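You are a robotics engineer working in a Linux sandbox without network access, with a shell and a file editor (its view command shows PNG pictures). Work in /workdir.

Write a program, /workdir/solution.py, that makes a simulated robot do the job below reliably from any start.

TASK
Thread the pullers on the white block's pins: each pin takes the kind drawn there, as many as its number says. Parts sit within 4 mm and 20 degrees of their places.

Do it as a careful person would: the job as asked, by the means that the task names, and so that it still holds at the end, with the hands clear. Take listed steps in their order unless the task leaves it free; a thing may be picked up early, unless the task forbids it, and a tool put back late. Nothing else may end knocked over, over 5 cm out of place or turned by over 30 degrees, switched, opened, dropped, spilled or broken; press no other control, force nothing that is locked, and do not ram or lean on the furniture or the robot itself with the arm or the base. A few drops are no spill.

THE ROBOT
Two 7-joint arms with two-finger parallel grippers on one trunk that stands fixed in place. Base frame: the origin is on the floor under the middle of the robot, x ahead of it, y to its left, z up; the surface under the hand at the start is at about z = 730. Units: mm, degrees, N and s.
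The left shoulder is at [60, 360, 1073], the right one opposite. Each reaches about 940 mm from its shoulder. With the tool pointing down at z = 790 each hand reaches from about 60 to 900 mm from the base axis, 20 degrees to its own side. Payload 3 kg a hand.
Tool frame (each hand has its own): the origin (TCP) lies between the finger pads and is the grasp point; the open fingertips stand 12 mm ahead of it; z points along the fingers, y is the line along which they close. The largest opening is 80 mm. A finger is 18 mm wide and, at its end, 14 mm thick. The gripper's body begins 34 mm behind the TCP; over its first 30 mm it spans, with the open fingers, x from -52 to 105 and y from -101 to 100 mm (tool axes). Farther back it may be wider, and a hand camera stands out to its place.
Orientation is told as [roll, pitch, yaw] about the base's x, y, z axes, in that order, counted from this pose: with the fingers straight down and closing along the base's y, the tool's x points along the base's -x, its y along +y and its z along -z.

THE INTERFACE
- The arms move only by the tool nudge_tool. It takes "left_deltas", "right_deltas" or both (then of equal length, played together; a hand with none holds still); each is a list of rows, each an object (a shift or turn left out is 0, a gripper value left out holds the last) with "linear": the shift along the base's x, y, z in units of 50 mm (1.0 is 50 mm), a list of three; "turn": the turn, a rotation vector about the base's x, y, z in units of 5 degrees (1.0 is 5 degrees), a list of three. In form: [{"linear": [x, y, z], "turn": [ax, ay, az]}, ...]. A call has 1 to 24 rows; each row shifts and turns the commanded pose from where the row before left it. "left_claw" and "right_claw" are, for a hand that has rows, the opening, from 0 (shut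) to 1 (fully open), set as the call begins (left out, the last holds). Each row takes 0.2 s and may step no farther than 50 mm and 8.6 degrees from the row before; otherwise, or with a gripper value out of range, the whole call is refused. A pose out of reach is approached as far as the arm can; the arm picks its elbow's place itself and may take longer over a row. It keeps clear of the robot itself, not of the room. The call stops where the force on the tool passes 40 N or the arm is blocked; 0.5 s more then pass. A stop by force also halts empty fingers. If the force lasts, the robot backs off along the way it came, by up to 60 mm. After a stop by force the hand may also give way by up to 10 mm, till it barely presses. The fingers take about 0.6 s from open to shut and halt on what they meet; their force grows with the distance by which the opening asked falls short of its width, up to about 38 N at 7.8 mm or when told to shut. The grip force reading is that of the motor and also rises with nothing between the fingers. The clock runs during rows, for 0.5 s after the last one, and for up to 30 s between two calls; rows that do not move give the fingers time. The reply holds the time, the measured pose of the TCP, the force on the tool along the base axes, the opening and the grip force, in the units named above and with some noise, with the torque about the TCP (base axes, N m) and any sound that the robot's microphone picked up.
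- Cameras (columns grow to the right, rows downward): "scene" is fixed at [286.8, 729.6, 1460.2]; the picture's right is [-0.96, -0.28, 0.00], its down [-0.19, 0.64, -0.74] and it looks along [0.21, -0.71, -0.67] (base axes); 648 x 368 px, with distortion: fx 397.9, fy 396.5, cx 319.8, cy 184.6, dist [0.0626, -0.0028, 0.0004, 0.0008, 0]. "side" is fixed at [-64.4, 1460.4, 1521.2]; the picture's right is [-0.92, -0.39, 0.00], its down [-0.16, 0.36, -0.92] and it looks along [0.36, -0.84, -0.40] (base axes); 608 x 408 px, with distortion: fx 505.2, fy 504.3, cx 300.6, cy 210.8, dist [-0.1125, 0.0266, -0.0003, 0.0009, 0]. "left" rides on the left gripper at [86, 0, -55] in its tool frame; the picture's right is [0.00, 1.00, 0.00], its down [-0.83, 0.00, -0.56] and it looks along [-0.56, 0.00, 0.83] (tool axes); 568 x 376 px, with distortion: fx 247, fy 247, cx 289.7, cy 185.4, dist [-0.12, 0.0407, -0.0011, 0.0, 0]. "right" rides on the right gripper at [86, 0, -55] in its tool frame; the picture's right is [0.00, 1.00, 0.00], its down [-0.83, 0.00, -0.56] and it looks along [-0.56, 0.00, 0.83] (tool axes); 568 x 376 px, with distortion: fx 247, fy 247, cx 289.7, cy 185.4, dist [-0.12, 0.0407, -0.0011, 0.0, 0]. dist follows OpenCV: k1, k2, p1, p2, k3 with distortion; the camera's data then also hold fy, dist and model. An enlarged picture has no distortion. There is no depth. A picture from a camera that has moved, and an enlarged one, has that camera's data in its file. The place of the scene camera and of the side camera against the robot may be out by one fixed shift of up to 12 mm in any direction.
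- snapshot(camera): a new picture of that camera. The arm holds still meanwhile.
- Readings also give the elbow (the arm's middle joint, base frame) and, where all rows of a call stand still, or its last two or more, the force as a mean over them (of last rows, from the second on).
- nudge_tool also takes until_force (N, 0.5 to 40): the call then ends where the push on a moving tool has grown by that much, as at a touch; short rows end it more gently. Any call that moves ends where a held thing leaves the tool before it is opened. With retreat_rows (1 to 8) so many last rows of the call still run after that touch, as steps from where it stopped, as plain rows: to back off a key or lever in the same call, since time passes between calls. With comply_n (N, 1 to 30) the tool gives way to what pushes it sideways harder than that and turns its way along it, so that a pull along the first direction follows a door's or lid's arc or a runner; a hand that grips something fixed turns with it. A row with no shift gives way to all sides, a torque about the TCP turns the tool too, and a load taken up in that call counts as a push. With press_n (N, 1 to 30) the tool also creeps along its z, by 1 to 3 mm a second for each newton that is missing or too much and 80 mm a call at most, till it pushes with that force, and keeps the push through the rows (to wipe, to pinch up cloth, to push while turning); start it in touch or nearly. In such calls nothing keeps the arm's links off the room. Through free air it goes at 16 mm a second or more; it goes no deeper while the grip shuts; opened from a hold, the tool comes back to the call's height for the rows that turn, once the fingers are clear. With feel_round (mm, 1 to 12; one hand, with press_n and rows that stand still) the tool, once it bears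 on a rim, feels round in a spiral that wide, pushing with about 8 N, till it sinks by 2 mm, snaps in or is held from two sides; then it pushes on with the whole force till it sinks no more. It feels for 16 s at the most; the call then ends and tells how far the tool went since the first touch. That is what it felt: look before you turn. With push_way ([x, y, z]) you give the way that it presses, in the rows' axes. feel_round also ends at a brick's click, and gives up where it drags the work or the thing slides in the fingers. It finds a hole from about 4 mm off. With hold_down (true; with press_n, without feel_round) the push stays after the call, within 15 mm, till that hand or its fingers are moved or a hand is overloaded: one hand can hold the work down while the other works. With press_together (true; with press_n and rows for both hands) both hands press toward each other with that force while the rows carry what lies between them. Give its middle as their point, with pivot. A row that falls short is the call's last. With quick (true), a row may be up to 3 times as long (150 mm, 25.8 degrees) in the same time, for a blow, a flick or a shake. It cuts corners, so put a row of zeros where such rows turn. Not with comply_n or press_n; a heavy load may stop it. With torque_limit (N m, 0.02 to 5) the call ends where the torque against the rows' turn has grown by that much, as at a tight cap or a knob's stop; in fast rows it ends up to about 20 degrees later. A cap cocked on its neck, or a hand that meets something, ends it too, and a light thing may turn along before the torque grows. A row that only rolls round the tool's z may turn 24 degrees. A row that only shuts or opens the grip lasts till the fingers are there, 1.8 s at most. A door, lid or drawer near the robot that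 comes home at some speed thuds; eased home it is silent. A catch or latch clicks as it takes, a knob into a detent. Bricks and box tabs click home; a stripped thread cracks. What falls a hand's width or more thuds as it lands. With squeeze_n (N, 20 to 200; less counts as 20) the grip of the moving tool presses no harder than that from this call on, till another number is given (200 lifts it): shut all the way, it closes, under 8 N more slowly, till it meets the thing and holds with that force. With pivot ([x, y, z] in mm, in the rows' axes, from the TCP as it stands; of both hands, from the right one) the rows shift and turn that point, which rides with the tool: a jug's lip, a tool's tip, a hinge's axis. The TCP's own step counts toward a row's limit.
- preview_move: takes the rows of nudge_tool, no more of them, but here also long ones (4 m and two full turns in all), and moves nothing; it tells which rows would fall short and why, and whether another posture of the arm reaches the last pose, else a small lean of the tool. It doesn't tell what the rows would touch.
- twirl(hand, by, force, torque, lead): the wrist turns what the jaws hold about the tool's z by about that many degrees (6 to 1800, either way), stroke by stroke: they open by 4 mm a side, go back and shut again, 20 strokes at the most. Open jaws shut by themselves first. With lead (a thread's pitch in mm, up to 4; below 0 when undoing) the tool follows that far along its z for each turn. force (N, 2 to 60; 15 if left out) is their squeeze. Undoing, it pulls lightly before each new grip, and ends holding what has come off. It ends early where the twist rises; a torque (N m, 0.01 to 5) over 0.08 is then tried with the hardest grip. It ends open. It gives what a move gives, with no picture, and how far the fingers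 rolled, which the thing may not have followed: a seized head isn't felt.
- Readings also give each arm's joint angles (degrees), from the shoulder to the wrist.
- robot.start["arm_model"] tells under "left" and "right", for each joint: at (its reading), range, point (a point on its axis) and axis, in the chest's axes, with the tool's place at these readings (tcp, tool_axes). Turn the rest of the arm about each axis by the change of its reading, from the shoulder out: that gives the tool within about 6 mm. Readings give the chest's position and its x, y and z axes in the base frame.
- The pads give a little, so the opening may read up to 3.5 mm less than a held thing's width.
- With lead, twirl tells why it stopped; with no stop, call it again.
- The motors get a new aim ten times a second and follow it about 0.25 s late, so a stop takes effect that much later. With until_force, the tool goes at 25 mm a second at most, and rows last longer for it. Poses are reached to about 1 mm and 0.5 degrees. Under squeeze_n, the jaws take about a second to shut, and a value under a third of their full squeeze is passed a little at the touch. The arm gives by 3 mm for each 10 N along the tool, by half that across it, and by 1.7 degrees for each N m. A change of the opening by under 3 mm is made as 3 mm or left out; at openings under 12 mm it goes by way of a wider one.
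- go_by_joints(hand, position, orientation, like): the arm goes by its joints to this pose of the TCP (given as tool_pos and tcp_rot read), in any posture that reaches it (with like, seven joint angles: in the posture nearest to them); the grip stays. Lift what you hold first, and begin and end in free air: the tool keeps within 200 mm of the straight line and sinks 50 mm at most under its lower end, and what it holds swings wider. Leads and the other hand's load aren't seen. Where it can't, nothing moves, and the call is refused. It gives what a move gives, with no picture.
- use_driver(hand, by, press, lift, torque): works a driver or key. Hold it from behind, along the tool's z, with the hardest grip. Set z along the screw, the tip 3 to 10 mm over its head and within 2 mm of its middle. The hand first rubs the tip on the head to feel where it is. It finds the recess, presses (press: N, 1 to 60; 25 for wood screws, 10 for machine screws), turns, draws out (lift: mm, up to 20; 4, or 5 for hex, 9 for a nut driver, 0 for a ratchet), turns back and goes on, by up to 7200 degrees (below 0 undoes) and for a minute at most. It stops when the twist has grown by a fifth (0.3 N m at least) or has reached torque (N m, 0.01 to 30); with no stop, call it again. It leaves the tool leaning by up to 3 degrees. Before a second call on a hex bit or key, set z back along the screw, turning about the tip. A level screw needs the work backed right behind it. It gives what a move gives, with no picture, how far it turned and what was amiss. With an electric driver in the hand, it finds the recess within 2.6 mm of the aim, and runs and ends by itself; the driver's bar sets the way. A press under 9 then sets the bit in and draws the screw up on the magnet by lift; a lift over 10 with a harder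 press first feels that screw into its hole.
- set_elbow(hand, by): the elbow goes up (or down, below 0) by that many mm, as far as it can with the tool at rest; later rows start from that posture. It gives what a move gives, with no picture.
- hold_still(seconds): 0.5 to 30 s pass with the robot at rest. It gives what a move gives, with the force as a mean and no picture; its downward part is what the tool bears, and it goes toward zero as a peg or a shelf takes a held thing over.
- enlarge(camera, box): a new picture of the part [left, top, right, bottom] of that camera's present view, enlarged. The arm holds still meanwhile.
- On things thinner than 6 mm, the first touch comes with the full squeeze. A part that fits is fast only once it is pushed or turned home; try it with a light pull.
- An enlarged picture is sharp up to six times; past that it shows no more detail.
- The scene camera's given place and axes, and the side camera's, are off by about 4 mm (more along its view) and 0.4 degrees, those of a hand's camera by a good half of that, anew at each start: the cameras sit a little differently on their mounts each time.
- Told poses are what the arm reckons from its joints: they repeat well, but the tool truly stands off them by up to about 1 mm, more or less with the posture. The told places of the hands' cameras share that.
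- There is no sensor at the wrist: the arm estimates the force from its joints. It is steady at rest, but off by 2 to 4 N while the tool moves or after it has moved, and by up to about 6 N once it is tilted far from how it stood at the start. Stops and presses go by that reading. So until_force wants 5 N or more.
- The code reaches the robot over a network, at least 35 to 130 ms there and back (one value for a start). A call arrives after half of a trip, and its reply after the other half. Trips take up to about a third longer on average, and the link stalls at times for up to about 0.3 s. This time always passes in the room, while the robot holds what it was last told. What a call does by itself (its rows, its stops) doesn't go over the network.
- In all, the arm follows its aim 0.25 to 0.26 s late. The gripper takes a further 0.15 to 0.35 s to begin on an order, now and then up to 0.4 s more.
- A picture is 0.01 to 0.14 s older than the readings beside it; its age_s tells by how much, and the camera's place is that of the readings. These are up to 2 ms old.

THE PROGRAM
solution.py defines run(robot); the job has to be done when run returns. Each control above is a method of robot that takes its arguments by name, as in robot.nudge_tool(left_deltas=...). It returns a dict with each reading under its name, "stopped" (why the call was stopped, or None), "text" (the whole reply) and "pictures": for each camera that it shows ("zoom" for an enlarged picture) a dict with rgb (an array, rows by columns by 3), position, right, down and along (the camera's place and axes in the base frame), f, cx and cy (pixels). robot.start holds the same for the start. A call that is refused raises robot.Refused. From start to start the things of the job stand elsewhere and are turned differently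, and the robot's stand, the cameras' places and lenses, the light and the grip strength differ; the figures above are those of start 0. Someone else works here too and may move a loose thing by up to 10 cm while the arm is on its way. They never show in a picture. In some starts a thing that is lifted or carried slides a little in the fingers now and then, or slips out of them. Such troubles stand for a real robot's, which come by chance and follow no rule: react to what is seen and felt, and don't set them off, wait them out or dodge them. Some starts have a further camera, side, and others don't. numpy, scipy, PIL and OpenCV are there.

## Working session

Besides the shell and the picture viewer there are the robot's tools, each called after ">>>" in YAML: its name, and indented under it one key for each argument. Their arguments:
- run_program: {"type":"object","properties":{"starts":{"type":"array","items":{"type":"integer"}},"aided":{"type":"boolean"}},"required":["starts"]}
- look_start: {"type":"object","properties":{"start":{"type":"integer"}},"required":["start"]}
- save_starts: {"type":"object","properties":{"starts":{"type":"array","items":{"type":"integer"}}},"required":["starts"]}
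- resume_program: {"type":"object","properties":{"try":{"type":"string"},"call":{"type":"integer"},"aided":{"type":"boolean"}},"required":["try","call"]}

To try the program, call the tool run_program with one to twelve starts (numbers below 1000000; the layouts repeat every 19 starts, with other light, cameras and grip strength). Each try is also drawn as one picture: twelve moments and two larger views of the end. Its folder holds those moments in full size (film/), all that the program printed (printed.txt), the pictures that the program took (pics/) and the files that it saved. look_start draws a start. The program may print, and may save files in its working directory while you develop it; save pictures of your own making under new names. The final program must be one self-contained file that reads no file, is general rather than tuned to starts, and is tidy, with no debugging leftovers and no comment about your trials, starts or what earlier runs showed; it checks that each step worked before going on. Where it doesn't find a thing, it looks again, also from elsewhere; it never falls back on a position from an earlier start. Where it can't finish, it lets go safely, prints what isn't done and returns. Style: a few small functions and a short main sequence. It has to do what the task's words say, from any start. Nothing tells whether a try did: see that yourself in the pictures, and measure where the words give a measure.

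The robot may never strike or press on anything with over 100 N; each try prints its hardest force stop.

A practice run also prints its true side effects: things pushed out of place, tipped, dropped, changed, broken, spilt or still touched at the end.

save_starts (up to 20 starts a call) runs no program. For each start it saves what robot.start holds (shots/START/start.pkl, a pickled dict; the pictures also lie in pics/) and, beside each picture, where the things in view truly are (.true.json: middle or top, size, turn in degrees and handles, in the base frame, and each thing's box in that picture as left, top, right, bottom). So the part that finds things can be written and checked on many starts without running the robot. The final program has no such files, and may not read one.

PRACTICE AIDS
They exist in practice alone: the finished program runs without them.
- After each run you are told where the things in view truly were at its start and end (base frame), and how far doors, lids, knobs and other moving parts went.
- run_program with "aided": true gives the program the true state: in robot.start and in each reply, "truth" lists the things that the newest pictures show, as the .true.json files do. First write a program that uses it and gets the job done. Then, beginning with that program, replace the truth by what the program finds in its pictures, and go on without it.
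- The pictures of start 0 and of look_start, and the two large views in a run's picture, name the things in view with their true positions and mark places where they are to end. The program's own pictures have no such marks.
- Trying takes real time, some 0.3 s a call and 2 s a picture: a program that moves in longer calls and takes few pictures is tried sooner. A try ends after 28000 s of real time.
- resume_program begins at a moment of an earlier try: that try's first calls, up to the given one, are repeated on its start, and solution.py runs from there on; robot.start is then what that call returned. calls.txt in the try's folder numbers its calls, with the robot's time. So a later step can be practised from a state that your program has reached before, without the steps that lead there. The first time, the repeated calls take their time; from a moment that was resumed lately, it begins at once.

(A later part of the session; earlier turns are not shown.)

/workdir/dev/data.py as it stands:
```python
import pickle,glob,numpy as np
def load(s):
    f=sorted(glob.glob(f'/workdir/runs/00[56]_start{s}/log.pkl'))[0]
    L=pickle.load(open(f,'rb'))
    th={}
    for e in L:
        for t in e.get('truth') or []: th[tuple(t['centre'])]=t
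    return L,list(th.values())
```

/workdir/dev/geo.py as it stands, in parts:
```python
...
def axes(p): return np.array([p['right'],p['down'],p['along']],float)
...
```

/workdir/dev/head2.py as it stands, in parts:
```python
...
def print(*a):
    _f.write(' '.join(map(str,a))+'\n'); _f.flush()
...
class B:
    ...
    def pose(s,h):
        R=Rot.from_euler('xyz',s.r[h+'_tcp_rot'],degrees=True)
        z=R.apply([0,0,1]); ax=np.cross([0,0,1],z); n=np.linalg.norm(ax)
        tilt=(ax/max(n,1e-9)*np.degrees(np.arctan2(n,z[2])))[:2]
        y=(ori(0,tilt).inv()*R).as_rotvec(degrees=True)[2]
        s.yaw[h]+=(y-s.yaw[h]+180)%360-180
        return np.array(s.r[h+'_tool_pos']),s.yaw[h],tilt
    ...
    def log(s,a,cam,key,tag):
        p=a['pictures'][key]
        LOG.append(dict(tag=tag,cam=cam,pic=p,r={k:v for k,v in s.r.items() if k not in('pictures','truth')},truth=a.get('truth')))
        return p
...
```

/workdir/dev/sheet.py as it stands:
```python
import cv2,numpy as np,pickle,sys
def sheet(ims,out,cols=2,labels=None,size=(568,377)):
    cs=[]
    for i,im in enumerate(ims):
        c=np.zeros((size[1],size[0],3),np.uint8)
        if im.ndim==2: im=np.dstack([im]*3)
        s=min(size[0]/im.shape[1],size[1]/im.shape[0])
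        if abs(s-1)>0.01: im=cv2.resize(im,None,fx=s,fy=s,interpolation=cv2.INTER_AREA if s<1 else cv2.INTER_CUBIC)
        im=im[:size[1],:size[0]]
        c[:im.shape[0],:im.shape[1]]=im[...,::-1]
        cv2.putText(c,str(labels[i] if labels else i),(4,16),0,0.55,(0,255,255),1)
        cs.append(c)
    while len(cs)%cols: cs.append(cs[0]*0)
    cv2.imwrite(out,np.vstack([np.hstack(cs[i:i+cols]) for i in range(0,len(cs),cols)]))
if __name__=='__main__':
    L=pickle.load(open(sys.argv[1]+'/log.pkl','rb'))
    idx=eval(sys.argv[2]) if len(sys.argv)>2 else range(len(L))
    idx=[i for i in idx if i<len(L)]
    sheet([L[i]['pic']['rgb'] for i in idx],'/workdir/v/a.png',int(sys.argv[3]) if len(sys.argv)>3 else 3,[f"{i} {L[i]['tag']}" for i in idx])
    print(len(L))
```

```bash
cd /workdir; tail -n +17 runs/008_start0/out.txt | cut -c1-260; python3 dev/sheet.py runs/008_start0 "range(12)" 3
```

```text
left [600 300 900] 0 [0 0] [457.   6.] -> [599.5, 299.6, 900.8] -0.0 [-0.2, 0.7, 2.7] 80.0 0.0 [3.8, 13.6, 2.6, 128.7, -0.9, 37.7, 7.0] None []
left [629. 303. 830.] -90 [0 0] [485. -84.] -> [629.9, 302.8, 829.4] -90.2 [1.0, 0.0, 0.4] 0.0 28.5 [-9.6, 27.1, 14.8, 122.1, -13.1, 32.2, -75.4] None []
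left [629. 303. 800.] -90 [0 0] [488. -84.] -> [629.1, 303.9, 800.3] -90.0 [0.9, -0.4, -0.1] 0.0 29.0 [-9.3, 30.9, 14.1, 121.4, -14.0, 29.3, -75.0] None []
left [629. 303. 770.] -90 [0 0] [493. -84.] -> [629.1, 302.8, 770.0] -90.0 [1.3, -1.1, 0.8] 0.0 28.8 [-7.4, 34.8, 12.0, 120.4, -16.2, 26.1, -72.9] None []
left [629. 303. 745.] -90 [0 0] [499. -84.] -> [629.1, 303.0, 760.3] -90.0 [0.5, 0.1, 1.7] 0.0 28.1 [-7.1, 36.2, 11.5, 119.9, -16.7, 25.2, -72.6] stopped in row 9 (left hand): the force on the tool changed by as much as was asked; the commanded pose now lies o
DRAG time_s: 12.2
left_tool_pos: [579.9, 303.0, 760.2]
left_tcp_rot: [0.3, 0.0, -89.9]
left_force: [3.9, 1.9, 8.3]
left_moment: [-0.07, 0.15, 0.32]
left_finger_gap: 0.0
left_finger_force: 29.1
left_joint angles: [-7.3, 31.3, 11.3, 130.1, -17.6, 19.6, -71.0]
left_elbow: [294.0, 374.0, 1300.9]
right_tool_pos: [563.1, -267.5, 1004.4]
right_tcp_rot: [0.0, 0.0, 0.0]
right_force: [0.1, -0.1, 0.5]
right_moment: [-0.02, -0.13, 0.01]
right_finger_gap: 80.0
right_finger_force: 0.2
right_joint angles: [6.0, -1.5, 4.5, 130.8, 0.1, 50.6, 10.3]
right_elbow: [133.0, -345.9, 1390.7]
left joints allow a turn about the tool's z of: [170.0, -240.0]
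chest position: [-0.1, -0.0, 1072.9]
chest axes: [[1.0, 0.0, 0.0001], [0.0, 1.0, 0.0001], [-0.0001, -0.0001, 1.0]]
left [579.9 303.  810. ] -90 [0 0] [439. -84.] -> [578.1, 302.6, 806.8] -89.9 [0.1, 0.4, 0.1] 0.0 28.5 [-9.9, 24.3, 14.7, 131.9, -14.7, 25.6, -73.0] None []
left [579.9 303.  840. ] -90 [0 0] [436. -84.] -> [579.8, 303.1, 839.8] -90.0 [0.9, 0.4, 0.0] 0.0 29.4 [-12.1, 19.7, 17.3, 132.8, -11.4, 28.5, -75.8] None []
left [715. 365. 830.] -90 [0 0] [568. -90.] -> [714.9, 365.3, 830.2] -90.0 [-0.3, -1.7, 1.6] 0.0 28.2 [-13.4, 37.9, 14.0, 102.4, -13.0, 41.4, -82.4] None []
left [715. 365. 800.] -90 [0 0] [571. -90.] -> [715.0, 364.4, 800.6] -90.0 [-0.4, -0.8, 1.5] 0.0 28.9 [-12.6, 41.2, 13.1, 101.8, -14.1, 38.5, -81.6] None []
left [715. 365. 763.] -90 [0 0] [576. -90.] -> [715.4, 365.2, 762.5] -90.0 [0.7, 0.1, 0.7] 0.0 28.4 [-11.9, 45.8, 12.0, 100.2, -15.1, 35.5, -81.0] None []
left [715. 365. 738.] -90 [0 0] [581. -90.] -> [715.5, 365.4, 754.6] -90.0 [-0.6, -1.1, 1.9] 0.0 28.6 [-11.8, 46.8, 11.8, 99.8, -15.3, 34.9, -80.9] stopped in row 9 (left hand): the force on the tool changed by as much as was asked; the commanded pose now lies
DRAG time_s: 23.1
left_tool_pos: [716.1, 409.3, 747.1]
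left_tcp_rot: [0.2, -0.1, -90.1]
left_force: [1.3, -5.7, 7.5]
left_moment: [0.19, 0.16, 0.32]
left_finger_gap: 0.0
left_finger_force: 28.8
left_joint angles: [-15.5, 48.1, 11.7, 98.8, -15.3, 34.5, -85.0]
left_elbow: [342.9, 421.0, 1224.2]
right_tool_pos: [563.0, -267.6, 1004.4]
right_tcp_rot: [0.0, 0.0, 0.0]
right_force: [0.4, -0.2, 0.6]
right_moment: [0.09, -0.06, 0.04]
right_finger_gap: 80.0
right_finger_force: 0.1
right_joint angles: [6.0, -1.5, 4.5, 130.8, 0.1, 50.6, 10.3]
right_elbow: [133.0, -345.9, 1390.7]
left joints allow a turn about the tool's z of: [140.0, -240.0]
chest position: [-0.2, -0.1, 1072.9]
chest axes: [[1.0, 0.0, 0.0002], [0.0, 1.0, 0.0002], [-0.0002, -0.0002, 1.0]]
left [716.1 409.3 810. ] -90 [0 0] [573. -94.] -> [715.3, 410.7, 805.5] -90.0 [0.4, -1.5, 0.3] 0.0 28.8 [-16.8, 41.0, 13.4, 101.3, -13.9, 39.5, -85.8] None []
left [716.1 409.3 840. ] -90 [0 0] [571. -94.] -> [716.4, 409.2, 839.5] -90.0 [-0.2, -0.6, 1.4] 0.0 28.3 [-17.4, 37.4, 14.4, 101.7, -12.9, 42.7, -86.4] None []
left [473. 362. 830.] -90 [0 0] [327. -90.] -> [472.5, 361.6, 830.6] -90.0 [1.6, -0.3, 0.9] 0.0 28.5 [-21.2, 8.1, 19.2, 153.7, -8.5, 18.7, -84.1] None []
left [473. 362. 800.] -90 [0 0] [332. -90.] -> [472.4, 362.3, 800.8] -90.0 [0.6, 0.1, 2.3] 0.0 28.1 [-18.8, 14.2, 15.2, 152.5, -15.2, 14.3, -79.2] None []
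left [473. 362. 757.] -90 [0 0] [343. -90.] -> [473.7, 362.0, 755.9] -90.0 [0.4, 0.2, 0.5] 0.0 28.4 [-13.0, 22.9, 7.9, 149.7, -22.3, 8.2, -73.5] None []
left [473. 362. 732.] -90 [0 0] [352. -90.] -> [473.6, 361.9, 747.2] -90.0 [0.6, -0.3, 1.2] 0.0 28.6 [-11.7, 24.6, 6.5, 149.1, -23.2, 7.0, -72.7] stopped in row 9 (left hand): the force on the tool changed by as much as was asked; the commanded pose now lies o
DRAG time_s: 33.1
left_tool_pos: [473.3, 376.8, 747.0]
left_tcp_rot: [0.0, -0.1, -90.0]
left_force: [-1.3, -0.6, 5.2]
left_moment: [0.03, 0.1, 0.27]
left_finger_gap: 0.0
left_finger_force: 0.1
left_joint angles: [-14.3, 24.7, 6.9, 149.1, -23.4, 7.0, -74.8]
left_elbow: [262.1, 401.1, 1326.0]
right_tool_pos: [563.2, -267.5, 1004.4]
right_tcp_rot: [0.0, 0.0, 0.1]
right_force: [0.1, -1.1, -0.4]
right_moment: [0.03, 0.01, 0.11]
right_finger_gap: 80.0
right_finger_force: 0.1
right_joint angles: [6.0, -1.5, 4.5, 130.8, 0.1, 50.6, 10.3]
right_elbow: [133.0, -345.9, 1390.7]
left joints allow a turn about the tool's z of: [170.0, -260.0]
chest position: [-0.1, -0.0, 1072.9]
chest axes: [[1.0, 0.0, 0.0001], [0.0, 1.0, 0.0001], [-0.0001, -0.0001, 1.0]]
stops so far: 1, the hardest at 40 N
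stopped in row 9 (left hand): the force on the tool passed its limit at 40 N (the readings are from after the stop); the commanded pose is now the measured one
left [473.3 376.8 810. ] -90 [0 0] [330. -92.] -> [473.0, 377.2, 809.5] -89.9 [0.9, 0.6, -1.0] 0.0 0.1 [-23.9, 12.6, 18.4, 152.8, -14.4, 15.7, -81.9] None []
left [473.3 376.8 840. ] -90 [0 0] [327. -92.] -> [474.3, 376.4, 840.0] -90.0 [0.1, -1.1, 0.7] 0.0 0.0 [-26.6, 6.6, 22.9, 153.5, -7.1, 20.5, -87.2] None []
left [745. 153. 830.] -90 [0 0] [629. -73.] -> [744.6, 153.4, 830.6] -89.9 [-0.5, 0.2, -0.4] 0.0 0.1 [1.8, 48.5, 19.0, 84.5, -18.7, 50.4, -63.0] None []
left [745. 153. 800.] -90 [0 0] [631. -73.] -> [745.2, 153.0, 800.4] -90.4 [-0.4, -0.1, 0.8] 0.0 0.0 [2.0, 51.4, 18.4, 84.3, -19.5, 47.2, -63.2] None []
left [745. 153. 770.] -90 [0 0] [635. -73.] -> [745.0, 153.4, 770.2] -89.8 [0.8, 1.1, -0.6] 0.0 0.1 [3.0, 54.9, 17.3, 82.5, -20.1, 45.8, -62.3] None []
left [745. 153. 745.] -90 [0 0] [639. -73.] -> [745.3, 153.1, 760.2] -89.8 [0.1, 0.3, 0.7] 0.0 0.1 [3.3, 56.1, 17.0, 81.8, -20.3, 45.2, -62.3] stopped in row 10 (left hand): the force on the tool changed by as much as was asked; the commanded pose now lies on 
DRAG time_s: 45.1
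left_tool_pos: [716.7, 190.8, 760.2]
left_tcp_rot: [0.3, 0.1, -90.0]
left_force: [1.0, -4.1, 7.9]
left_moment: [0.22, -0.12, 0.11]
left_finger_gap: 0.0
left_finger_force: 0.1
left_joint angles: [-0.7, 50.1, 16.9, 93.8, -21.0, 39.0, -63.1]
left_elbow: [352.9, 340.2, 1215.1]
right_tool_pos: [563.1, -267.5, 1004.5]
right_tcp_rot: [0.0, 0.0, 0.1]
right_force: [-0.8, -0.2, 0.0]
right_moment: [0.03, -0.14, 0.13]
right_finger_gap: 80.0
right_finger_force: 0.1
right_joint angles: [6.0, -1.5, 4.5, 130.8, 0.1, 50.6, 10.3]
right_elbow: [133.0, -345.9, 1390.7]
left joints allow a turn about the tool's z of: [160.0, -220.0]
chest position: [-0.2, -0.0, 1072.9]
chest axes: [[1.0, 0.0, 0.0002], [0.0, 1.0, 0.0001], [-0.0002, -0.0001, 1.0]]
stops so far: 1, the hardest at 40 N
left [716.7 190.8 810. ] -90 [0 0] [593. -76.] -> [714.6, 193.5, 804.9] -89.9 [0.5, 0.1, -0.4] 0.0 0.0 [-2.4, 44.7, 18.7, 96.1, -19.3, 42.6, -64.2] None []
left [716.7 190.8 840. ] -90 [0 0] [591. -76.] -> [716.5, 189.4, 840.3] -90.0 [1.0, 0.7, 0.4] 0.0 0.0 [-2.8, 41.4, 19.9, 96.0, -18.1, 45.9, -64.8] None []
time_s: 47.2
left_tool_pos: [716.5, 189.4, 840.3]
left_tcp_rot: [-0.1, -0.1, -90.0]
left_force: [1.0, 0.7, 0.4]
left_moment: [0.04, -0.04, 0.19]
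left_finger_gap: 0.0
left_finger_force: 0.0
left_joint angles: [-2.8, 41.4, 19.9, 96.0, -18.1, 45.9, -64.8]
left_elbow: [328.2, 345.0, 1259.2]
right_tool_pos: [563.1, -267.5, 1004.4]
right_tcp_rot: [0.0, 0.0, 0.0]
right_force: [-0.8, -0.5, -0.6]
right_moment: [0.04, -0.1, 0.14]
right_finger_gap: 80.0
right_finger_force: 0.1
right_joint angles: [6.0, -1.5, 4.5, 130.8, 0.1, 50.6, 10.3]
right_elbow: [133.0, -345.9, 1390.7]
left joints allow a turn about the tool's z of: [160.0, -220.0]
chest position: [-0.1, 0.1, 1072.9]
chest axes: [[1.0, 0.0, 0.0001], [0.0, 1.0, 0.0001], [-0.0001, -0.0001, 1.0]]
stops so far: 1, the hardest at 40 N
left [600 300 900] 0 [0 0] [457.   6.] -> [601.0, 299.9, 900.8] 0.0 [1.6, -0.8, 0.1] 0.0 0.1 [0.3, 13.9, 6.0, 128.3, -2.2, 37.9, 7.8] None []
time_s: 51.0
left_tool_pos: [600.9, 300.0, 900.3]
left_tcp_rot: [0.0, 0.1, -0.3]
left_force: [1.4, -0.8, 0.3]
left_moment: [0.14, -0.01, 0.3]
left_finger_gap: 0.0
left_finger_force: 0.0
left_joint angles: [0.3, 14.0, 6.0, 128.2, -2.3, 38.0, 7.6]
left_elbow: [216.1, 351.0, 1360.1]
left hand out of reach, approached as far as the arm can: row 1
right_tool_pos: [563.2, -267.4, 1004.4]
right_tcp_rot: [0.0, 0.0, 0.1]
right_force: [-0.7, -0.5, -0.4]
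right_moment: [0.08, -0.06, 0.09]
right_finger_gap: 80.0
right_finger_force: 0.0
right_joint angles: [6.0, -1.5, 4.5, 130.8, 0.1, 50.6, 10.3]
right_elbow: [133.0, -345.9, 1390.7]
chest position: [-0.0, 0.1, 1072.9]
chest axes: [[1.0, 0.0, 0.0], [0.0, 1.0, 0.0], [0.0, 0.0, 1.0]]
stops so far: 1, the hardest at 40 N
time_s: 53.4
left_tool_pos: [600.7, 300.3, 900.1]
left_tcp_rot: [0.0, 0.0, -0.3]
left_force: [0.4, -0.6, 1.2]
left_moment: [0.12, 0.13, 0.19]
left_finger_gap: 0.0
left_finger_force: 0.0
left_joint angles: [-66.1, 49.7, 77.0, 123.8, -59.2, 59.9, 44.1]
left_elbow: [235.9, 559.0, 1263.0]
right_tool_pos: [563.3, -267.4, 1004.4]
right_tcp_rot: [0.0, 0.0, 0.1]
right_force: [-0.8, -0.1, 0.2]
right_moment: [-0.01, -0.06, 0.06]
right_finger_gap: 80.0
right_finger_force: 0.1
right_joint angles: [6.0, -1.5, 4.4, 130.8, 0.1, 50.6, 10.3]
right_elbow: [133.0, -345.9, 1390.7]
chest position: [-0.0, 0.2, 1072.9]
chest axes: [[1.0, 0.0001, 0.0], [-0.0001, 1.0, -0.0001], [0.0, 0.0001, 1.0]]
stops so far: 1, the hardest at 40 N
time_s: 57.2
left_tool_pos: [599.6, 299.9, 900.2]
left_tcp_rot: [0.1, 0.0, 0.1]
left_force: [-0.2, -1.4, 0.0]
left_moment: [0.17, -0.05, 0.2]
left_finger_gap: 0.0
left_finger_force: 0.1
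left_joint angles: [20.8, 14.1, -14.3, 128.6, 5.6, 37.9, 2.5]
left_elbow: [212.1, 324.1, 1360.1]
right_tool_pos: [563.2, -267.4, 1004.4]
right_tcp_rot: [0.0, 0.0, 0.0]
right_force: [-0.4, 0.6, -0.3]
right_moment: [-0.08, -0.05, 0.0]
right_finger_gap: 80.0
right_finger_force: 0.0
right_joint angles: [6.0, -1.5, 4.5, 130.8, 0.1, 50.6, 10.3]
right_elbow: [133.0, -345.9, 1390.7]
chest position: [-0.0, 0.1, 1072.9]
chest axes: [[1.0, 0.0, 0.0], [0.0, 1.0, 0.0], [0.0, 0.0, 1.0]]
stops so far: 1, the hardest at 40 N
12
```

View /workdir/v/a.png

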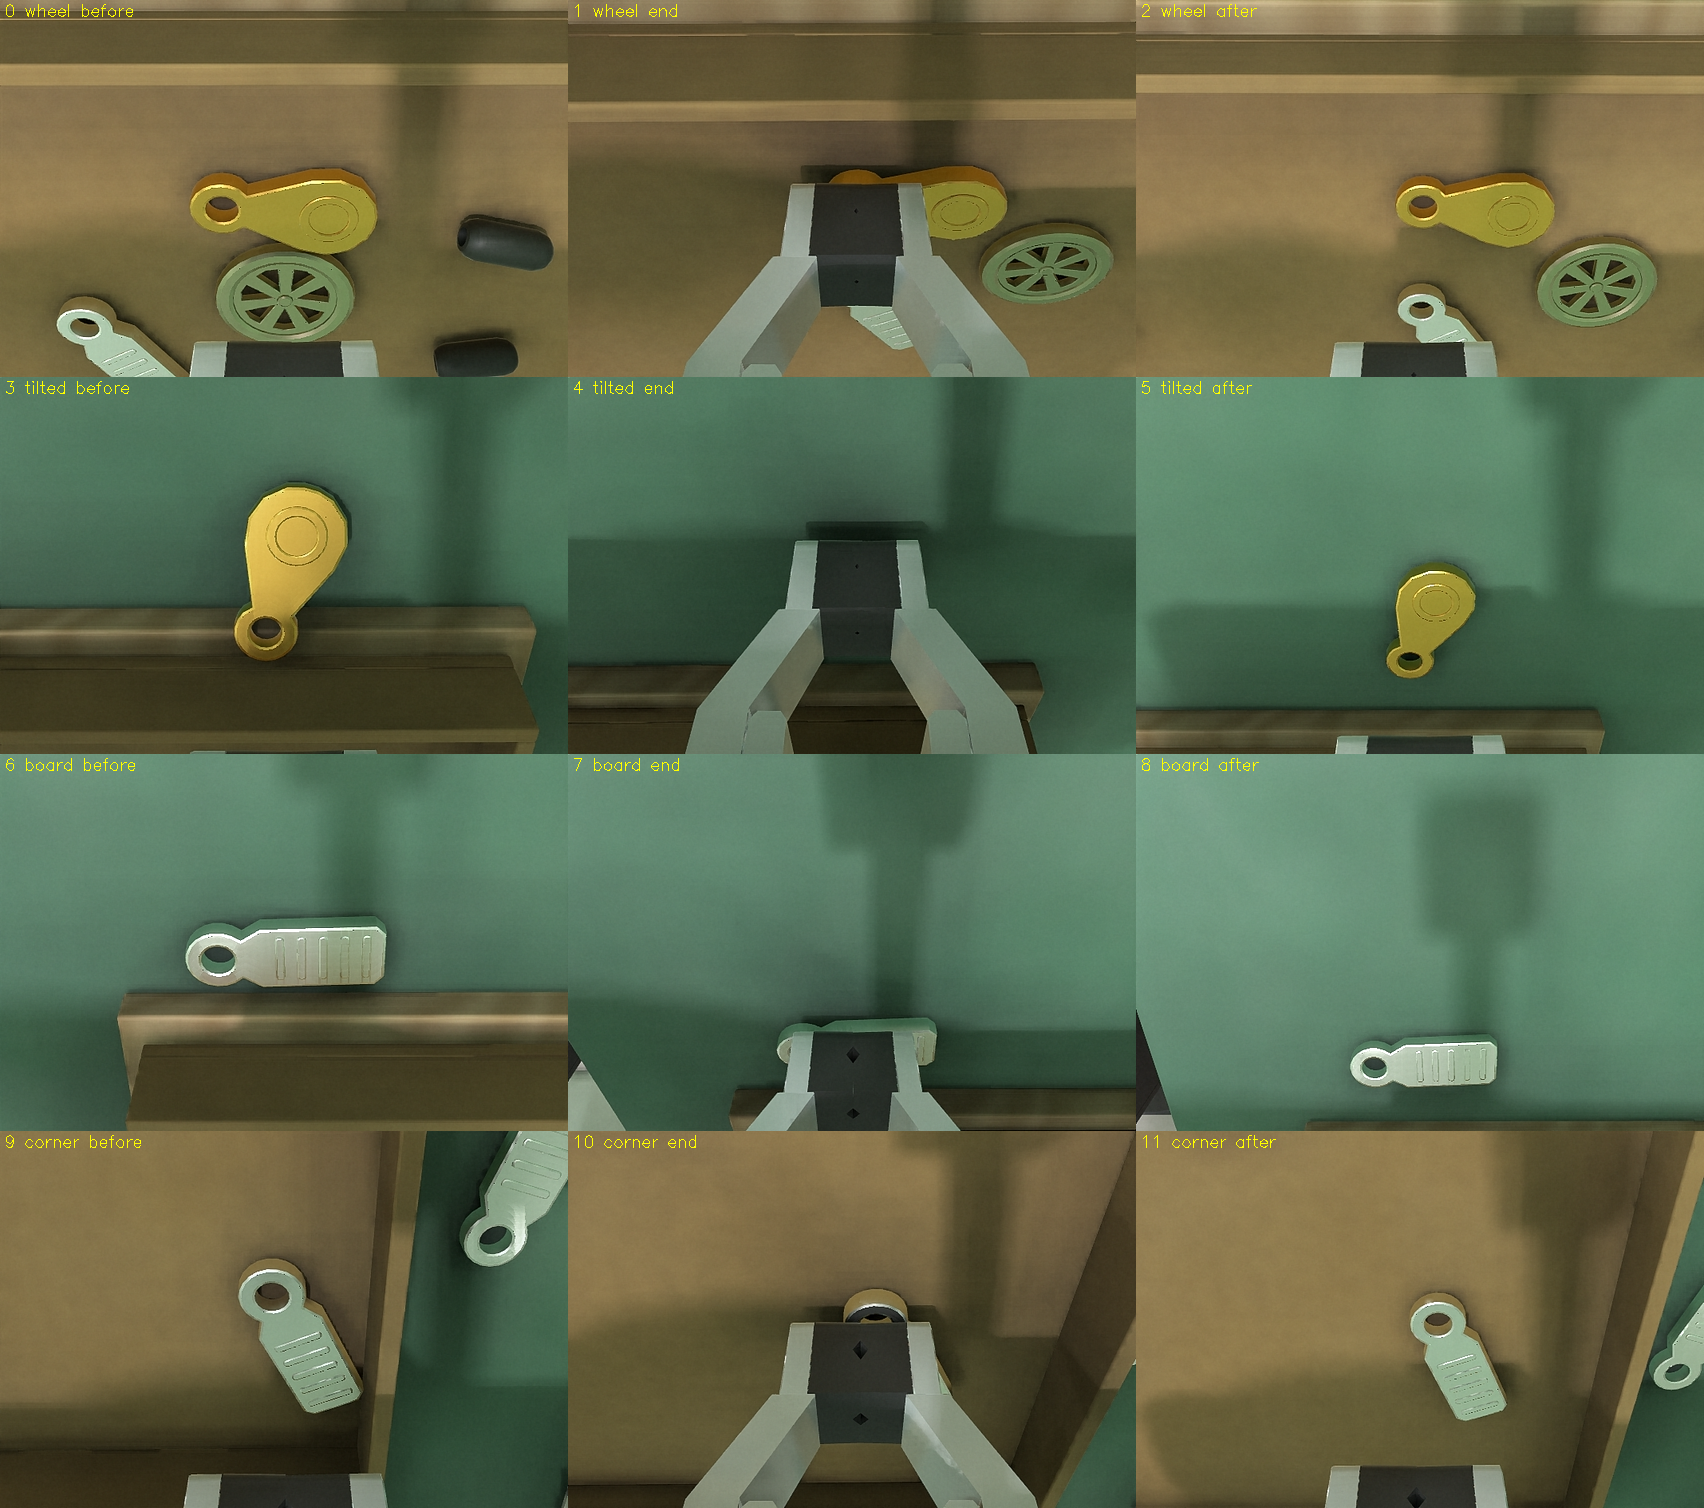

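```bash
cd /workdir
python3 - <<'E'
import sys; sys.path.insert(0,'dev')
from data import *
for s in range(19):
    L,T=load(s); bx,by=L[0]['block']
    out=[]
    for t in T:
        c=np.array(t['centre']); d=min(np.hypot(c[0]-60,c[1]-360),np.hypot(c[0]-60,c[1]+360))
        if d>770 or d<400: out.append((t['name'][:4],c.astype(int).tolist(),int(d),t.get('turn',t.get('yaw'))))
    print(s,round(bx),round(by),len(T),out)
print(T[0])
E
```

```text
0 641 -75 16 [('ribb', [425, -321, 732], 367, -80.0)]
1 541 -125 16 [('ribb', [811, 184, 732], 771, 56.0), ('ribb', [432, -362, 745], 372, 144.0), ('tear', [367, -514, 745], 343, 161.0), ('tear', [455, 312, 732], 397, 1.0), ('tear', [396, -177, 741], 382, -110.0), ('long', [432, -471, 745], 388, 84.0)]
2 641 -25 16 [('ribb', [872, 244, 732], 820, 147.0)]
3 641 -75 16 []
4 641 75 16 [('ribb', [861, 332, 732], 801, 74.0)]
5 591 -25 17 [('tear', [426, 258, 745], 379, -128.0), ('tear', [430, -286, 745], 377, -115.0), ('long', [433, 321, 745], 375, 90.0)]
6 591 25 17 [('ribb', [439, -364, 745], 379, -47.0), ('tear', [380, -244, 738], 340, 99.0), ('long', [433, 371, 745], 373, 90.0)]
7 591 -125 16 [('ribb', [451, -286, 741], 397, -97.0), ('tear', [402, -175, 741], 388, -135.0)]
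8 591 -25 17 [('ribb', [753, 19, 732], 772, 83.0), ('long', [433, 321, 745], 375, 90.0)]
9 691 -125 16 [('ribb', [791, 96, 745], 777, 153.0), ('ribb', [840, -335, 732], 780, -120.0), ('tear', [849, -456, 732], 794, -15.0)]
10 641 -75 16 [('ribb', [426, -369, 732], 366, -91.0), ('ribb', [785, -62, 738], 783, -133.0)]
11 671 -75 17 [('ribb', [843, 178, 732], 803, -157.0), ('ribb', [832, -314, 732], 773, 80.0), ('tear', [833, -193, 732], 790, 151.0)]
12 641 -25 16 [('ribb', [770, -22, 741], 786, -63.0), ('ribb', [842, 227, 732], 793, -106.0)]
13 591 25 16 []
14 641 -125 16 []
15 691 25 16 [('ribb', [880, 367, 732], 820, -114.0), ('ribb', [857, -344, 732], 797, -129.0), ('ribb', [828, 111, 740], 807, -51.0), ('tear', [856, -202, 732], 811, -169.0)]
16 591 -75 16 [('tear', [423, -335, 745], 363, 107.0)]
17 591 25 17 [('long', [433, 371, 745], 373, 90.0)]
18 591 25 17 [('ribb', [454, -414, 732], 397, 13.0), ('long', [433, 371, 745], 373, 90.0)]
{'name': 'ribbed bag puller', 'centre': [760.0, 370.0, 732.0], 'size': [42.0, 15.0, 5.0], 'yaw': 160.0, 'tilt': 0, 'foot_top_z': [730.0, 735.0]}
```

```bash
cd /workdir; python3 - <<'E'
import sys; sys.path.insert(0,'dev')
from data import *
L,T=load(0)
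for i in (1,2,5,9,13):
    p=L[i]['pic']; print(L[i]['tag'],{k:(np.round(v,3).tolist() if k not in('rgb','model') else None) for k,v in p.items()}, L[i]['r']['left_tool_pos'],L[i]['r']['left_tcp_rot'])
import pickle
s=pickle.load(open('shots/0/start.pkl','rb')); print(s.keys()); print({k:(v if k!='rgb' else v.shape) for k,v in s['pictures']['left'].items()})
print(s['arm_model'])
for s in range(19):
    L,T=load(s); print(s,set(t['name'] for t in T),set(tuple(t['size']) for t in T if t['tilt']==0), L[1]['pic']['rgb'].shape, round(L[1]['pic']['f']),L[1]['pic']['dist'],[ (t['name'][:4],t['centre'],t['tilt']) for t in T if t['tilt']>3])
E
```

```text
first {'position': [482.7, 120.0, 1146.1], 'right': [0.003, 1.0, 0.004], 'down': [0.897, -0.005, 0.442], 'along': [0.442, 0.002, -0.897], 'f': 247.0, 'cx': 289.7, 'cy': 185.4, 'fy': 247.0, 'dist': [-0.12, 0.041, -0.001, 0.0, 0.0], 'model': None, 'age_s': 0.107, 'rgb': None} [559.9, 120.5, 1079.9] [0.2, 8.0, -0.2]
survey {'position': [472.0, 57.9, 1110.4], 'right': [-0.006, 1.0, 0.002], 'down': [0.944, 0.005, 0.33], 'along': [0.33, 0.004, -0.944], 'f': 490.3, 'cx': 284.4, 'cy': 372.1, 'age_s': 0.107, 'rgb': None} [539.9, 59.0, 1035.3] [0.2, 14.8, 0.3]
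survey {'position': [810.6, 324.9, 1109.9], 'right': [0.003, -1.0, 0.001], 'down': [-0.944, -0.003, 0.33], 'along': [-0.33, -0.002, -0.944], 'f': 490.5, 'cx': 286.6, 'cy': 372.1, 'age_s': 0.104, 'rgb': None} [741.4, 325.1, 1034.7] [0.2, 14.9, -179.8]
cal {'position': [687.6, -55.2, 933.5], 'right': [-0.004, -1.0, 0.003], 'down': [-0.825, 0.005, 0.565], 'along': [-0.565, -0.001, -0.825], 'f': 247.0, 'cx': 289.7, 'cy': 185.4, 'fy': 247.0, 'dist': [-0.12, 0.041, -0.001, 0.0, 0.0], 'model': None, 'age_s': 0.105, 'rgb': None} [601.3, -55.0, 878.8] [0.3, -0.2, 179.7]
fing {'position': [611.9, 70.5, 889.8], 'right': [1.0, 0.001, 0.005], 'down': [-0.002, -0.826, 0.564], 'along': [0.004, -0.564, -0.826], 'f': 427.4, 'cx': 283.3, 'cy': 12.2, 'age_s': 0.086, 'rgb': None} [612.0, -15.3, 835.4] [0.3, -0.2, -90.0]
dict_keys(['stopped', 'text', 'time_s', 'left_tool_pos', 'left_tcp_rot', 'left_force', 'left_moment', 'left_finger_gap', 'left_finger_force', 'left_joint angles', 'left_elbow', 'right_tool_pos', 'right_tcp_rot', 'right_force', 'right_moment', 'right_finger_gap', 'right_finger_force', 'right_joint angles', 'right_elbow', 'chest position', 'chest axes', 'pictures', 'arm_model'])
{'position': array([ 547.3,  247.7, 1103.3]), 'right': array([-0.0015,  1.    ,  0.0014]), 'down': array([8.272e-01, 5.000e-04, 5.619e-01]), 'along': array([ 0.5619,  0.002 , -0.8272]), 'f': 247.0, 'cx': 289.7, 'cy': 185.4, 'fy': 247.0, 'dist': array([-0.12  ,  0.0407, -0.0011,  0.    ,  0.    ]), 'model': 'radial', 'age_s': 0.107, 'rgb': (376, 568, 3)}
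{'left': {'at': [6.57, 7.27, 4.68, 112.74, -0.69, 60.03, 11.59], 'range': [[-164.0, 164.0], [-99.0, 99.0], [-164.0, 164.0], [6.0, 174.0], [-164.0, 164.0], [-33.0, 179.0], [-209.0, 119.0]], 'point': [[60.0, 360.0, 0.0], [60.0, 360.0, 0.0], [99.7, 355.4, 313.5], [180.0, 339.4, 303.0], [546.4, 265.5, 182.6], [546.4, 265.5, 182.6], [632.6, 247.8, 75.5]], 'axis': [[0.0, 0.0, -1.0], [0.1145, 0.9934, 0.0], [-0.1258, 0.0145, -0.992], [0.1945, 0.9809, -0.0103], [-0.8486, 0.1735, 0.4998], [0.2004, 0.9797, 0.0], [0.0004, -0.0001, 1.0]], 'slides': [False, False, False, False, False, False, False], 'tcp': [632.6, 247.9, -24.5], 'tool_axes': [[-1.0, -0.0006, 0.0004], [-0.0006, 1.0, 0.0001], [-0.0004, 0.0001, -1.0]]}, 'right': {'at': [5.96, -1.47, 4.45, 130.82, 0.14, 50.64, 10.3], 'range': [[-164.0, 164.0], [-99.0, 99.0], [-164.0, 164.0], [6.0, 174.0], [-164.0, 164.0], [-33.0, 179.0], [-209.0, 119.0]], 'point': [[60.0, -360.0, 0.0], [60.0, -360.0, 0.0], [52.0, -360.8, 315.9], [133.1, -345.9, 318.0], [476.6, -283.2, 138.3], [476.6, -283.2, 138.3], [563.2, -267.4, 31.3]], 'axis': [[0.0, 0.0, 1.0], [-0.1038, 0.9946, 0.0], [-0.0255, -0.0027, 0.9997], [-0.1807, 0.9835, -0.002], [0.7607, 0.1385, -0.6341], [-0.1792, 0.9838, -0.0001], [0.0002, -0.0001, -1.0]], 'slides': [False, False, False, False, False, False, False], 'tcp': [563.3, -267.4, -68.7], 'tool_axes': [[-1.0, -0.0005, -0.0002], [-0.0005, 1.0, -0.0001], [0.0002, -0.0001, -1.0]]}}
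0 {'ribbed bag puller', 'teardrop bag puller', 'long bag puller'} {(55.0, 14.0, 5.0), (40.0, 22.0, 5.0), (42.0, 15.0, 5.0)} (376, 568, 3) 247 [-0.12    0.0407 -0.0011  0.      0.    ] [('tear', [715.0, 365.0, 738.0], 15)]
1 {'ribbed bag puller', 'teardrop bag puller', 'long bag puller'} {(55.0, 14.0, 5.0), (40.0, 22.0, 5.0), (42.0, 15.0, 5.0)} (376, 568, 3) 247 [-0.12    0.0407 -0.0011  0.      0.    ] []
2 {'ribbed bag puller', 'teardrop bag puller', 'long bag puller'} {(55.0, 14.0, 5.0), (40.0, 22.0, 5.0), (42.0, 15.0, 5.0)} (376, 568, 3) 247 [-0.12    0.0407 -0.0011  0.      0.    ] [('ribb', [782.0, 123.0, 739.0], 17), ('tear', [426.0, -89.0, 736.0], 28), ('tear', [649.0, 416.0, 737.0], 15)]
3 {'ribbed bag puller', 'teardrop bag puller', 'long bag puller'} {(55.0, 14.0, 5.0), (40.0, 22.0, 5.0), (42.0, 15.0, 5.0)} (376, 568, 3) 247 [-0.12    0.0407 -0.0011  0.      0.    ] [('ribb', [785.0, 152.0, 738.0], 17), ('ribb', [781.0, -150.0, 738.0], 24)]
4 {'ribbed bag puller', 'teardrop bag puller', 'long bag puller'} {(55.0, 14.0, 5.0), (40.0, 22.0, 5.0), (42.0, 15.0, 5.0)} (376, 568, 3) 247 [-0.12    0.0407 -0.0011  0.      0.    ] [('ribb', [428.0, 107.0, 738.0], 19), ('ribb', [788.0, -235.0, 737.0], 14), ('tear', [424.0, 174.0, 737.0], 18)]
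5 {'ribbed bag puller', 'teardrop bag puller', 'long bag puller'} {(55.0, 14.0, 5.0), (40.0, 22.0, 5.0), (42.0, 15.0, 5.0)} (376, 568, 3) 247 [-0.12    0.0407 -0.0011  0.      0.    ] [('ribb', [741.0, -324.0, 737.0], 13), ('ribb', [734.0, -149.0, 738.0], 16)]
6 {'ribbed bag puller', 'teardrop bag puller', 'long bag puller'} {(55.0, 14.0, 5.0), (40.0, 22.0, 5.0), (42.0, 15.0, 5.0)} (376, 568, 3) 247 [-0.12    0.0407 -0.0011  0.      0.    ] [('ribb', [733.0, 347.0, 738.0], 21), ('tear', [380.0, -244.0, 738.0], 27), ('tear', [606.0, 465.0, 738.0], 15)]
7 {'ribbed bag puller', 'teardrop bag puller', 'long bag puller'} {(55.0, 14.0, 5.0), (40.0, 22.0, 5.0), (42.0, 15.0, 5.0)} (376, 568, 3) 247 [-0.12    0.0407 -0.0011  0.      0.    ] [('ribb', [653.0, -563.0, 738.0], 15), ('tear', [586.0, 315.0, 737.0], 16)]
8 {'ribbed bag puller', 'teardrop bag puller', 'long bag puller'} {(55.0, 14.0, 5.0), (40.0, 22.0, 5.0), (42.0, 15.0, 5.0)} (376, 568, 3) 247 [-0.12    0.0407 -0.0011  0.      0.    ] [('tear', [727.0, -163.0, 738.0], 47), ('ribb', [493.0, -467.0, 737.0], 14)]
9 {'ribbed bag puller', 'teardrop bag puller', 'long bag puller'} {(55.0, 14.0, 5.0), (40.0, 22.0, 5.0), (42.0, 15.0, 5.0)} (376, 568, 3) 247 [-0.12    0.0407 -0.0011  0.      0.    ] [('ribb', [554.0, 312.0, 738.0], 17), ('tear', [475.0, -140.0, 738.0], 17)]
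10 {'ribbed bag puller', 'teardrop bag puller', 'long bag puller'} {(55.0, 14.0, 5.0), (40.0, 22.0, 5.0), (42.0, 15.0, 5.0)} (376, 568, 3) 247 [-0.12    0.0407 -0.0011  0.      0.    ] [('ribb', [790.0, 183.0, 737.0], 13), ('ribb', [785.0, -62.0, 738.0], 18), ('tear', [777.0, -176.0, 740.0], 27)]
11 {'ribbed bag puller', 'teardrop bag puller', 'long bag puller'} {(55.0, 14.0, 5.0), (40.0, 22.0, 5.0), (42.0, 15.0, 5.0)} (376, 568, 3) 247 [-0.12    0.0407 -0.0011  0.      0.    ] [('tear', [543.0, 356.0, 739.0], 32)]
12 {'ribbed bag puller', 'teardrop bag puller', 'long bag puller'} {(55.0, 14.0, 5.0), (40.0, 22.0, 5.0), (42.0, 15.0, 5.0)} (376, 568, 3) 247 [-0.12    0.0407 -0.0011  0.      0.    ] [('tear', [430.0, 50.0, 739.0], 19)]
13 {'ribbed bag puller', 'teardrop bag puller', 'long bag puller'} {(55.0, 14.0, 5.0), (40.0, 22.0, 5.0), (42.0, 15.0, 5.0)} (376, 568, 3) 247 [-0.12    0.0407 -0.0011  0.      0.    ] []
14 {'ribbed bag puller', 'teardrop bag puller', 'long bag puller'} {(55.0, 14.0, 5.0), (40.0, 22.0, 5.0), (42.0, 15.0, 5.0)} (376, 568, 3) 247 [-0.12    0.0407 -0.0011  0.      0.    ] []
15 {'ribbed bag puller', 'teardrop bag puller', 'long bag puller'} {(55.0, 14.0, 5.0), (40.0, 22.0, 5.0), (42.0, 15.0, 5.0)} (376, 568, 3) 247 [-0.12    0.0407 -0.0011  0.      0.    ] [('ribb', [482.0, -130.0, 739.0], 27), ('ribb', [828.0, 111.0, 740.0], 23)]
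16 {'ribbed bag puller', 'teardrop bag puller', 'long bag puller'} {(55.0, 14.0, 5.0), (40.0, 22.0, 5.0), (42.0, 15.0, 5.0)} (376, 568, 3) 247 [-0.12    0.0407 -0.0011  0.      0.    ] [('tear', [709.0, 365.0, 737.0], 16)]
17 {'ribbed bag puller', 'teardrop bag puller', 'long bag puller'} {(55.0, 14.0, 5.0), (40.0, 22.0, 5.0), (42.0, 15.0, 5.0)} (376, 568, 3) 247 [-0.12    0.0407 -0.0011  0.      0.    ] [('ribb', [672.0, 457.0, 737.0], 38), ('ribb', [536.0, -414.0, 738.0], 15)]
18 {'ribbed bag puller', 'teardrop bag puller', 'long bag puller'} {(55.0, 14.0, 5.0), (40.0, 22.0, 5.0), (42.0, 15.0, 5.0)} (376, 568, 3) 247 [-0.12    0.0407 -0.0011  0.      0.    ] []
```

```bash
mkdir -p /workdir/src; cd /workdir; cat > dev/core.py <<'E'
import numpy as np, cv2
from scipy import ndimage
from scipy.spatial.transform import Rotation
RNG = np.random.default_rng(0)
THICK=5.
def arc(radius, start=0, end=360):
    a = np.radians(np.linspace(start, end, 25))
    return radius * np.c_[np.cos(a), np.sin(a)]
def mirrored(half):
    half=np.array(half,float)
    return np.r_[half, half[::-1]*[1,-1]]
HALF={'ribbed':[(5.4,4.4),(9,7.5),(33,7.5),(35,5.5)],
 'teardrop':[(5.3,4.5),(18,10),(24,11),(28.8,9),(32,5),(33,0)],
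 'long':[(5.4,4.4),(16,6.7),(27,6.8),(38,4.9),(46,2.4),(48,1)]}
SLOT=np.array([(19,1.8),(35,1.8),(36.3,0),(35,-1.8),(19,-1.8),(17.7,0),(19,1.8)])
def sampled(line, z, step=1.2):
    line=np.asarray(line,float)
    if line.shape[1]==2: line=np.c_[line,np.full(len(line),z)]
    s=np.r_[0,np.cumsum(np.linalg.norm(np.diff(line,axis=0),axis=1))]
    n=max(1,round(s[-1]/step)); t=(np.arange(n)+.5)*s[-1]/n
    at=lambda t: np.stack([np.interp(t,s,c) for c in line.T],1)
    d=at(t+.1)-at(t-.1)
    return np.c_[at(t), d/np.linalg.norm(d,axis=1)[:,None]]
def puller_wire(kind):
    lines=[np.r_[arc(7,-40,-320),mirrored(HALF[kind])], arc(3.6)]
    if kind=='long': lines.append(SLOT[::-1])
    top=np.concatenate([sampled(l,THICK-.2,st) for l,st in zip(lines,(1.5,.8,2.5))])
    foot=np.concatenate([sampled(l,.3,st) for l,st in zip(lines,(3,2))])
    return np.r_[np.c_[top,np.zeros(len(top))],np.c_[foot,np.ones(len(foot))]].astype(np.float32)
WIRES={k:puller_wire(k) for k in HALF}
def turns(poses):
    return Rotation.from_euler('ZYX',np.asarray(poses)[...,3:],degrees=True).as_matrix()
class View:
    def __init__(s,p):
        s.rgb=p['rgb']; s.place=np.array(p['position'],float); s.axes=np.array([p['right'],p['down'],p['along']],float)
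        s.f=p['f']; s.centre=np.array([p['cx'],p['cy']])
        if 'dist' in p:
            K=np.array([[s.f,0,p['cx']],[0,p['fy'],p['cy']],[0,0,1]]); K2=K.copy(); K2[1,1]=s.f
            s.rgb=cv2.undistort(s.rgb,K,np.array(p['dist']),None,K2)
        s.fields={}
    def project(s,P):
        q=(np.asarray(P)-s.place)@s.axes.T
        return q[...,:2]/np.maximum(q[...,2:],1)*s.f+s.centre
    def ground(s,px,z):
        px=np.asarray(px,float)
        d=np.concatenate([(px-s.centre)/s.f,np.ones(px.shape[:-1]+(1,))],-1)@s.axes
        return s.place+d*((z-s.place[2])/d[...,2])[...,None]
    def scale(s,P): return s.f/((np.asarray(P)-s.place)@s.axes[2])
    def field(s,blur):
        if not s.fields:
            im=cv2.GaussianBlur(np.log(s.rgb.astype(np.float32)+20),(0,0),.7)
            gx,gy=(cv2.Scharr(im,-1,*d)/32 for d in((1,0),(0,1)))
            xx,yy,xy=(gx*gx).mean(2),(gy*gy).mean(2),(gx*gy).mean(2)
            m=np.sqrt(xx+yy)+1e-6
            s.strength=m
            top=cv2.dilate(m,np.ones((3,3)))
            s.fields[0]=np.dstack([xx-yy,2*xy])/(top*top+(3*np.median(m))**2+.012**2)[...,None]
        if blur not in s.fields:
            f=cv2.GaussianBlur(s.fields[0],(0,0),blur)*np.hypot(1,blur)
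            s.fields[blur]=f/np.maximum(1,np.linalg.norm(f,axis=2,keepdims=True))
        return s.fields[blur]
    def match(s,wire,poses,slack=0,each=False):
        poses=np.asarray(poses,float).reshape(-1,6)
        R=turns(poses); A=(s.axes@R).astype(np.float32); o=((poses[:,:3]-s.place)@s.axes.T).astype(np.float32)
        q=A@wire[:,:3].T+o[:,:,None]; t=A@wire[:,3:6].T
        x,y=q[:,0]/q[:,2],q[:,1]/q[:,2]
        dx,dy=t[:,0]-x*t[:,2],t[:,1]-y*t[:,2]
        px=slack*s.scale(poses[0,:3]); blur=0 if px<.7 else 2**int(round(np.log2(px)))
        f=cv2.remap(s.field(blur),(x*s.f+s.centre[0]).astype(np.float32),(y*s.f+s.centre[1]).astype(np.float32),cv2.INTER_LINEAR)
        r=(f[...,0]*(dy*dy-dx*dx)-f[...,1]*2*dx*dy)/(dx*dx+dy*dy+1e-9)
        out=A@np.c_[-wire[:,4],wire[:,3],0*wire[:,3]].T
        w=np.where(wire[:,6]>0,(out*q).sum(1)<0,1)
        if each: return r,w
        return (r*w).sum(1)/w.sum(1)
def refine(views,wire,pose,spread,rounds=14,n=160):
    mean=np.array(pose,float); free=np.array(spread)>0
    cov=np.diag(np.array(spread,float)[free]**2)
    size=np.abs(wire[:,:3]).max()/100
    lever=np.array([1,1,.3,size,size/4,size/10])[free]
    w=np.log(n//6+.5)-np.log(np.arange(1,n//6+1)); w/=w.sum()
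    for _ in range(rounds):
        d=RNG.standard_normal((n,free.sum()))@np.linalg.cholesky(cov).T
        poses=np.tile(mean,(n,1)); poses[:,free]+=d
        slack=.4*np.sqrt(np.diag(cov)@lever**2/2)
        sc=sum(v.match(wire,poses,slack) for v in views)
        best=d[np.argsort(-sc)[:n//6]]
        mean[free]+=w@best
        cov=.25*cov+.75*(best.T*w)@best
    return mean,np.mean([v.match(wire,mean,.3)[0] for v in views])
def draw(v,wire,pose,im=None,col=(255,0,0),k=1):
    if im is None: im=cv2.resize(v.rgb,None,fx=k,fy=k,interpolation=cv2.INTER_CUBIC)
    r,w=v.match(wire,pose,0,True)
    P=wire[:,:3]@turns(pose).T+pose[:3]
    for (x,y),ww in zip((v.project(P)+.5)*k-.5,w[0]):
        if ww: cv2.circle(im,(int(x*16),int(y*16)),14,col,-1,cv2.LINE_AA,4)
    return im
E
cat > dev/t1.py <<'E'
import sys,pickle,time; sys.path.insert(0,'dev')
from core import *; from sheet import *
L=pickle.load(open('runs/008_start0/log.pkl','rb'))+pickle.load(open('runs/007_start1/log.pkl','rb'))
for i,e in enumerate(L): print(i,e['tag'],end='; ')
ims=[]
EY={'ribbed':14,'teardrop':13,'long':20.5}
for i in [0,3,6,9,12,17,22]:
    e=L[i]; v=View(e['pic'])
    T=[t for t in e['truth'] if 'puller' in t['name']]
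    t=min(T,key=lambda t:np.linalg.norm(v.project(t['centre'])-[284,188]))
    k=t['name'].split()[0]; a=np.radians(t['yaw'])
    p0=np.r_[np.array(t['centre'])-[EY[k]*np.cos(a),EY[k]*np.sin(a),2.5],t['yaw'],0,0]
    t0=time.time(); p,s=refine([v],WIRES[k],p0,[2,2,0,4,0,0]); p2,s2=refine([v],WIRES[k],p,[1,1,2,2,6,6],20)
    print(i,k,np.round(p0,1),np.round(p,1),round(s,2),np.round(p2,1),round(s2,2),round(time.time()-t0,2))
    im=draw(v,WIRES[k],p2,k=2); c=(v.project(p2[:3]+turns(p2)@[EY[k],0,3])*2).astype(int)
    ims.append(im[max(0,c[1]-188):,max(0,c[0]-284):][:377,:568])
sheet(ims,'v/a.png',3)
E
python3 dev/t1.py
```

```text
0 wheel before; 1 wheel end; 2 wheel after; 3 tilted before; 4 tilted end; 5 tilted after; 6 board before; 7 board end; 8 board after; 9 corner before; 10 corner end; 11 corner after; 12 pre; 13 held0; 14 held; 15 hover; 16 hover; 17 down; 18 after; 19 pre; 20 held0; 21 held; 22 hover; 23 hover; 24 down; 25 after; 26 pre; 27 held0; 28 held; 29 hover; 30 hover; 31 down; 32 after; 33 len; 34 len; 35 after; 36 drag0; 37 drag1; 0 teardrop [616.1 301.4 742.5  -6.    0.    0. ] [615.  298.5 742.5  -6.1   0.    0. ] 0.56 [615.4 300.9 745.2  -5.3  -0.9   1.1] 0.61 0.1
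3 teardrop [711.2 352.6 735.5  73.    0.    0. ] [711.3 349.2 735.5  73.9   0.    0. ] 0.34 [711.  350.6 740.4  72.7  15.4  -3.4] 0.61 0.07
6 ribbed [459.  361.5 729.5   2.    0.    0. ] [459.2 359.1 729.5   2.    0.    0. ] 0.62 [ 4.596e+02  3.613e+02  7.323e+02  2.500e+00 -6.000e-01  1.200e+00] 0.66 0.07
9 ribbed [743.3 162.8 742.5 -66.    0.    0. ] [742.6 159.9 742.5 -65.7   0.    0. ] 0.55 [742.6 159.7 742.5 -65.   -1.4  -1.1] 0.6 0.07
12 ribbed [463.6 119.  742.5 128.    0.    0. ] [465.3 118.3 742.5 128.4   0.    0. ] 0.64 [4.658e+02 1.176e+02 7.417e+02 1.283e+02 5.000e-01 3.000e-01] 0.65 0.07
17 ribbed [483.  -17.  784.5 -90.    0.    0. ] [484.7 -16.2 784.5 -90.1   0.    0. ] 0.35 [ 4.849e+02 -1.120e+01  7.815e+02 -8.930e+01  1.800e+00  2.000e-01] 0.46 0.08
22 teardrop [539.8 -18.  814.5 -89.    0.    0. ] [541.4 -16.9 814.5 -87.6   0.    0. ] 0.36 [541.4 -10.9 811.  -88.8   1.1   1.4] 0.45 0.06
```

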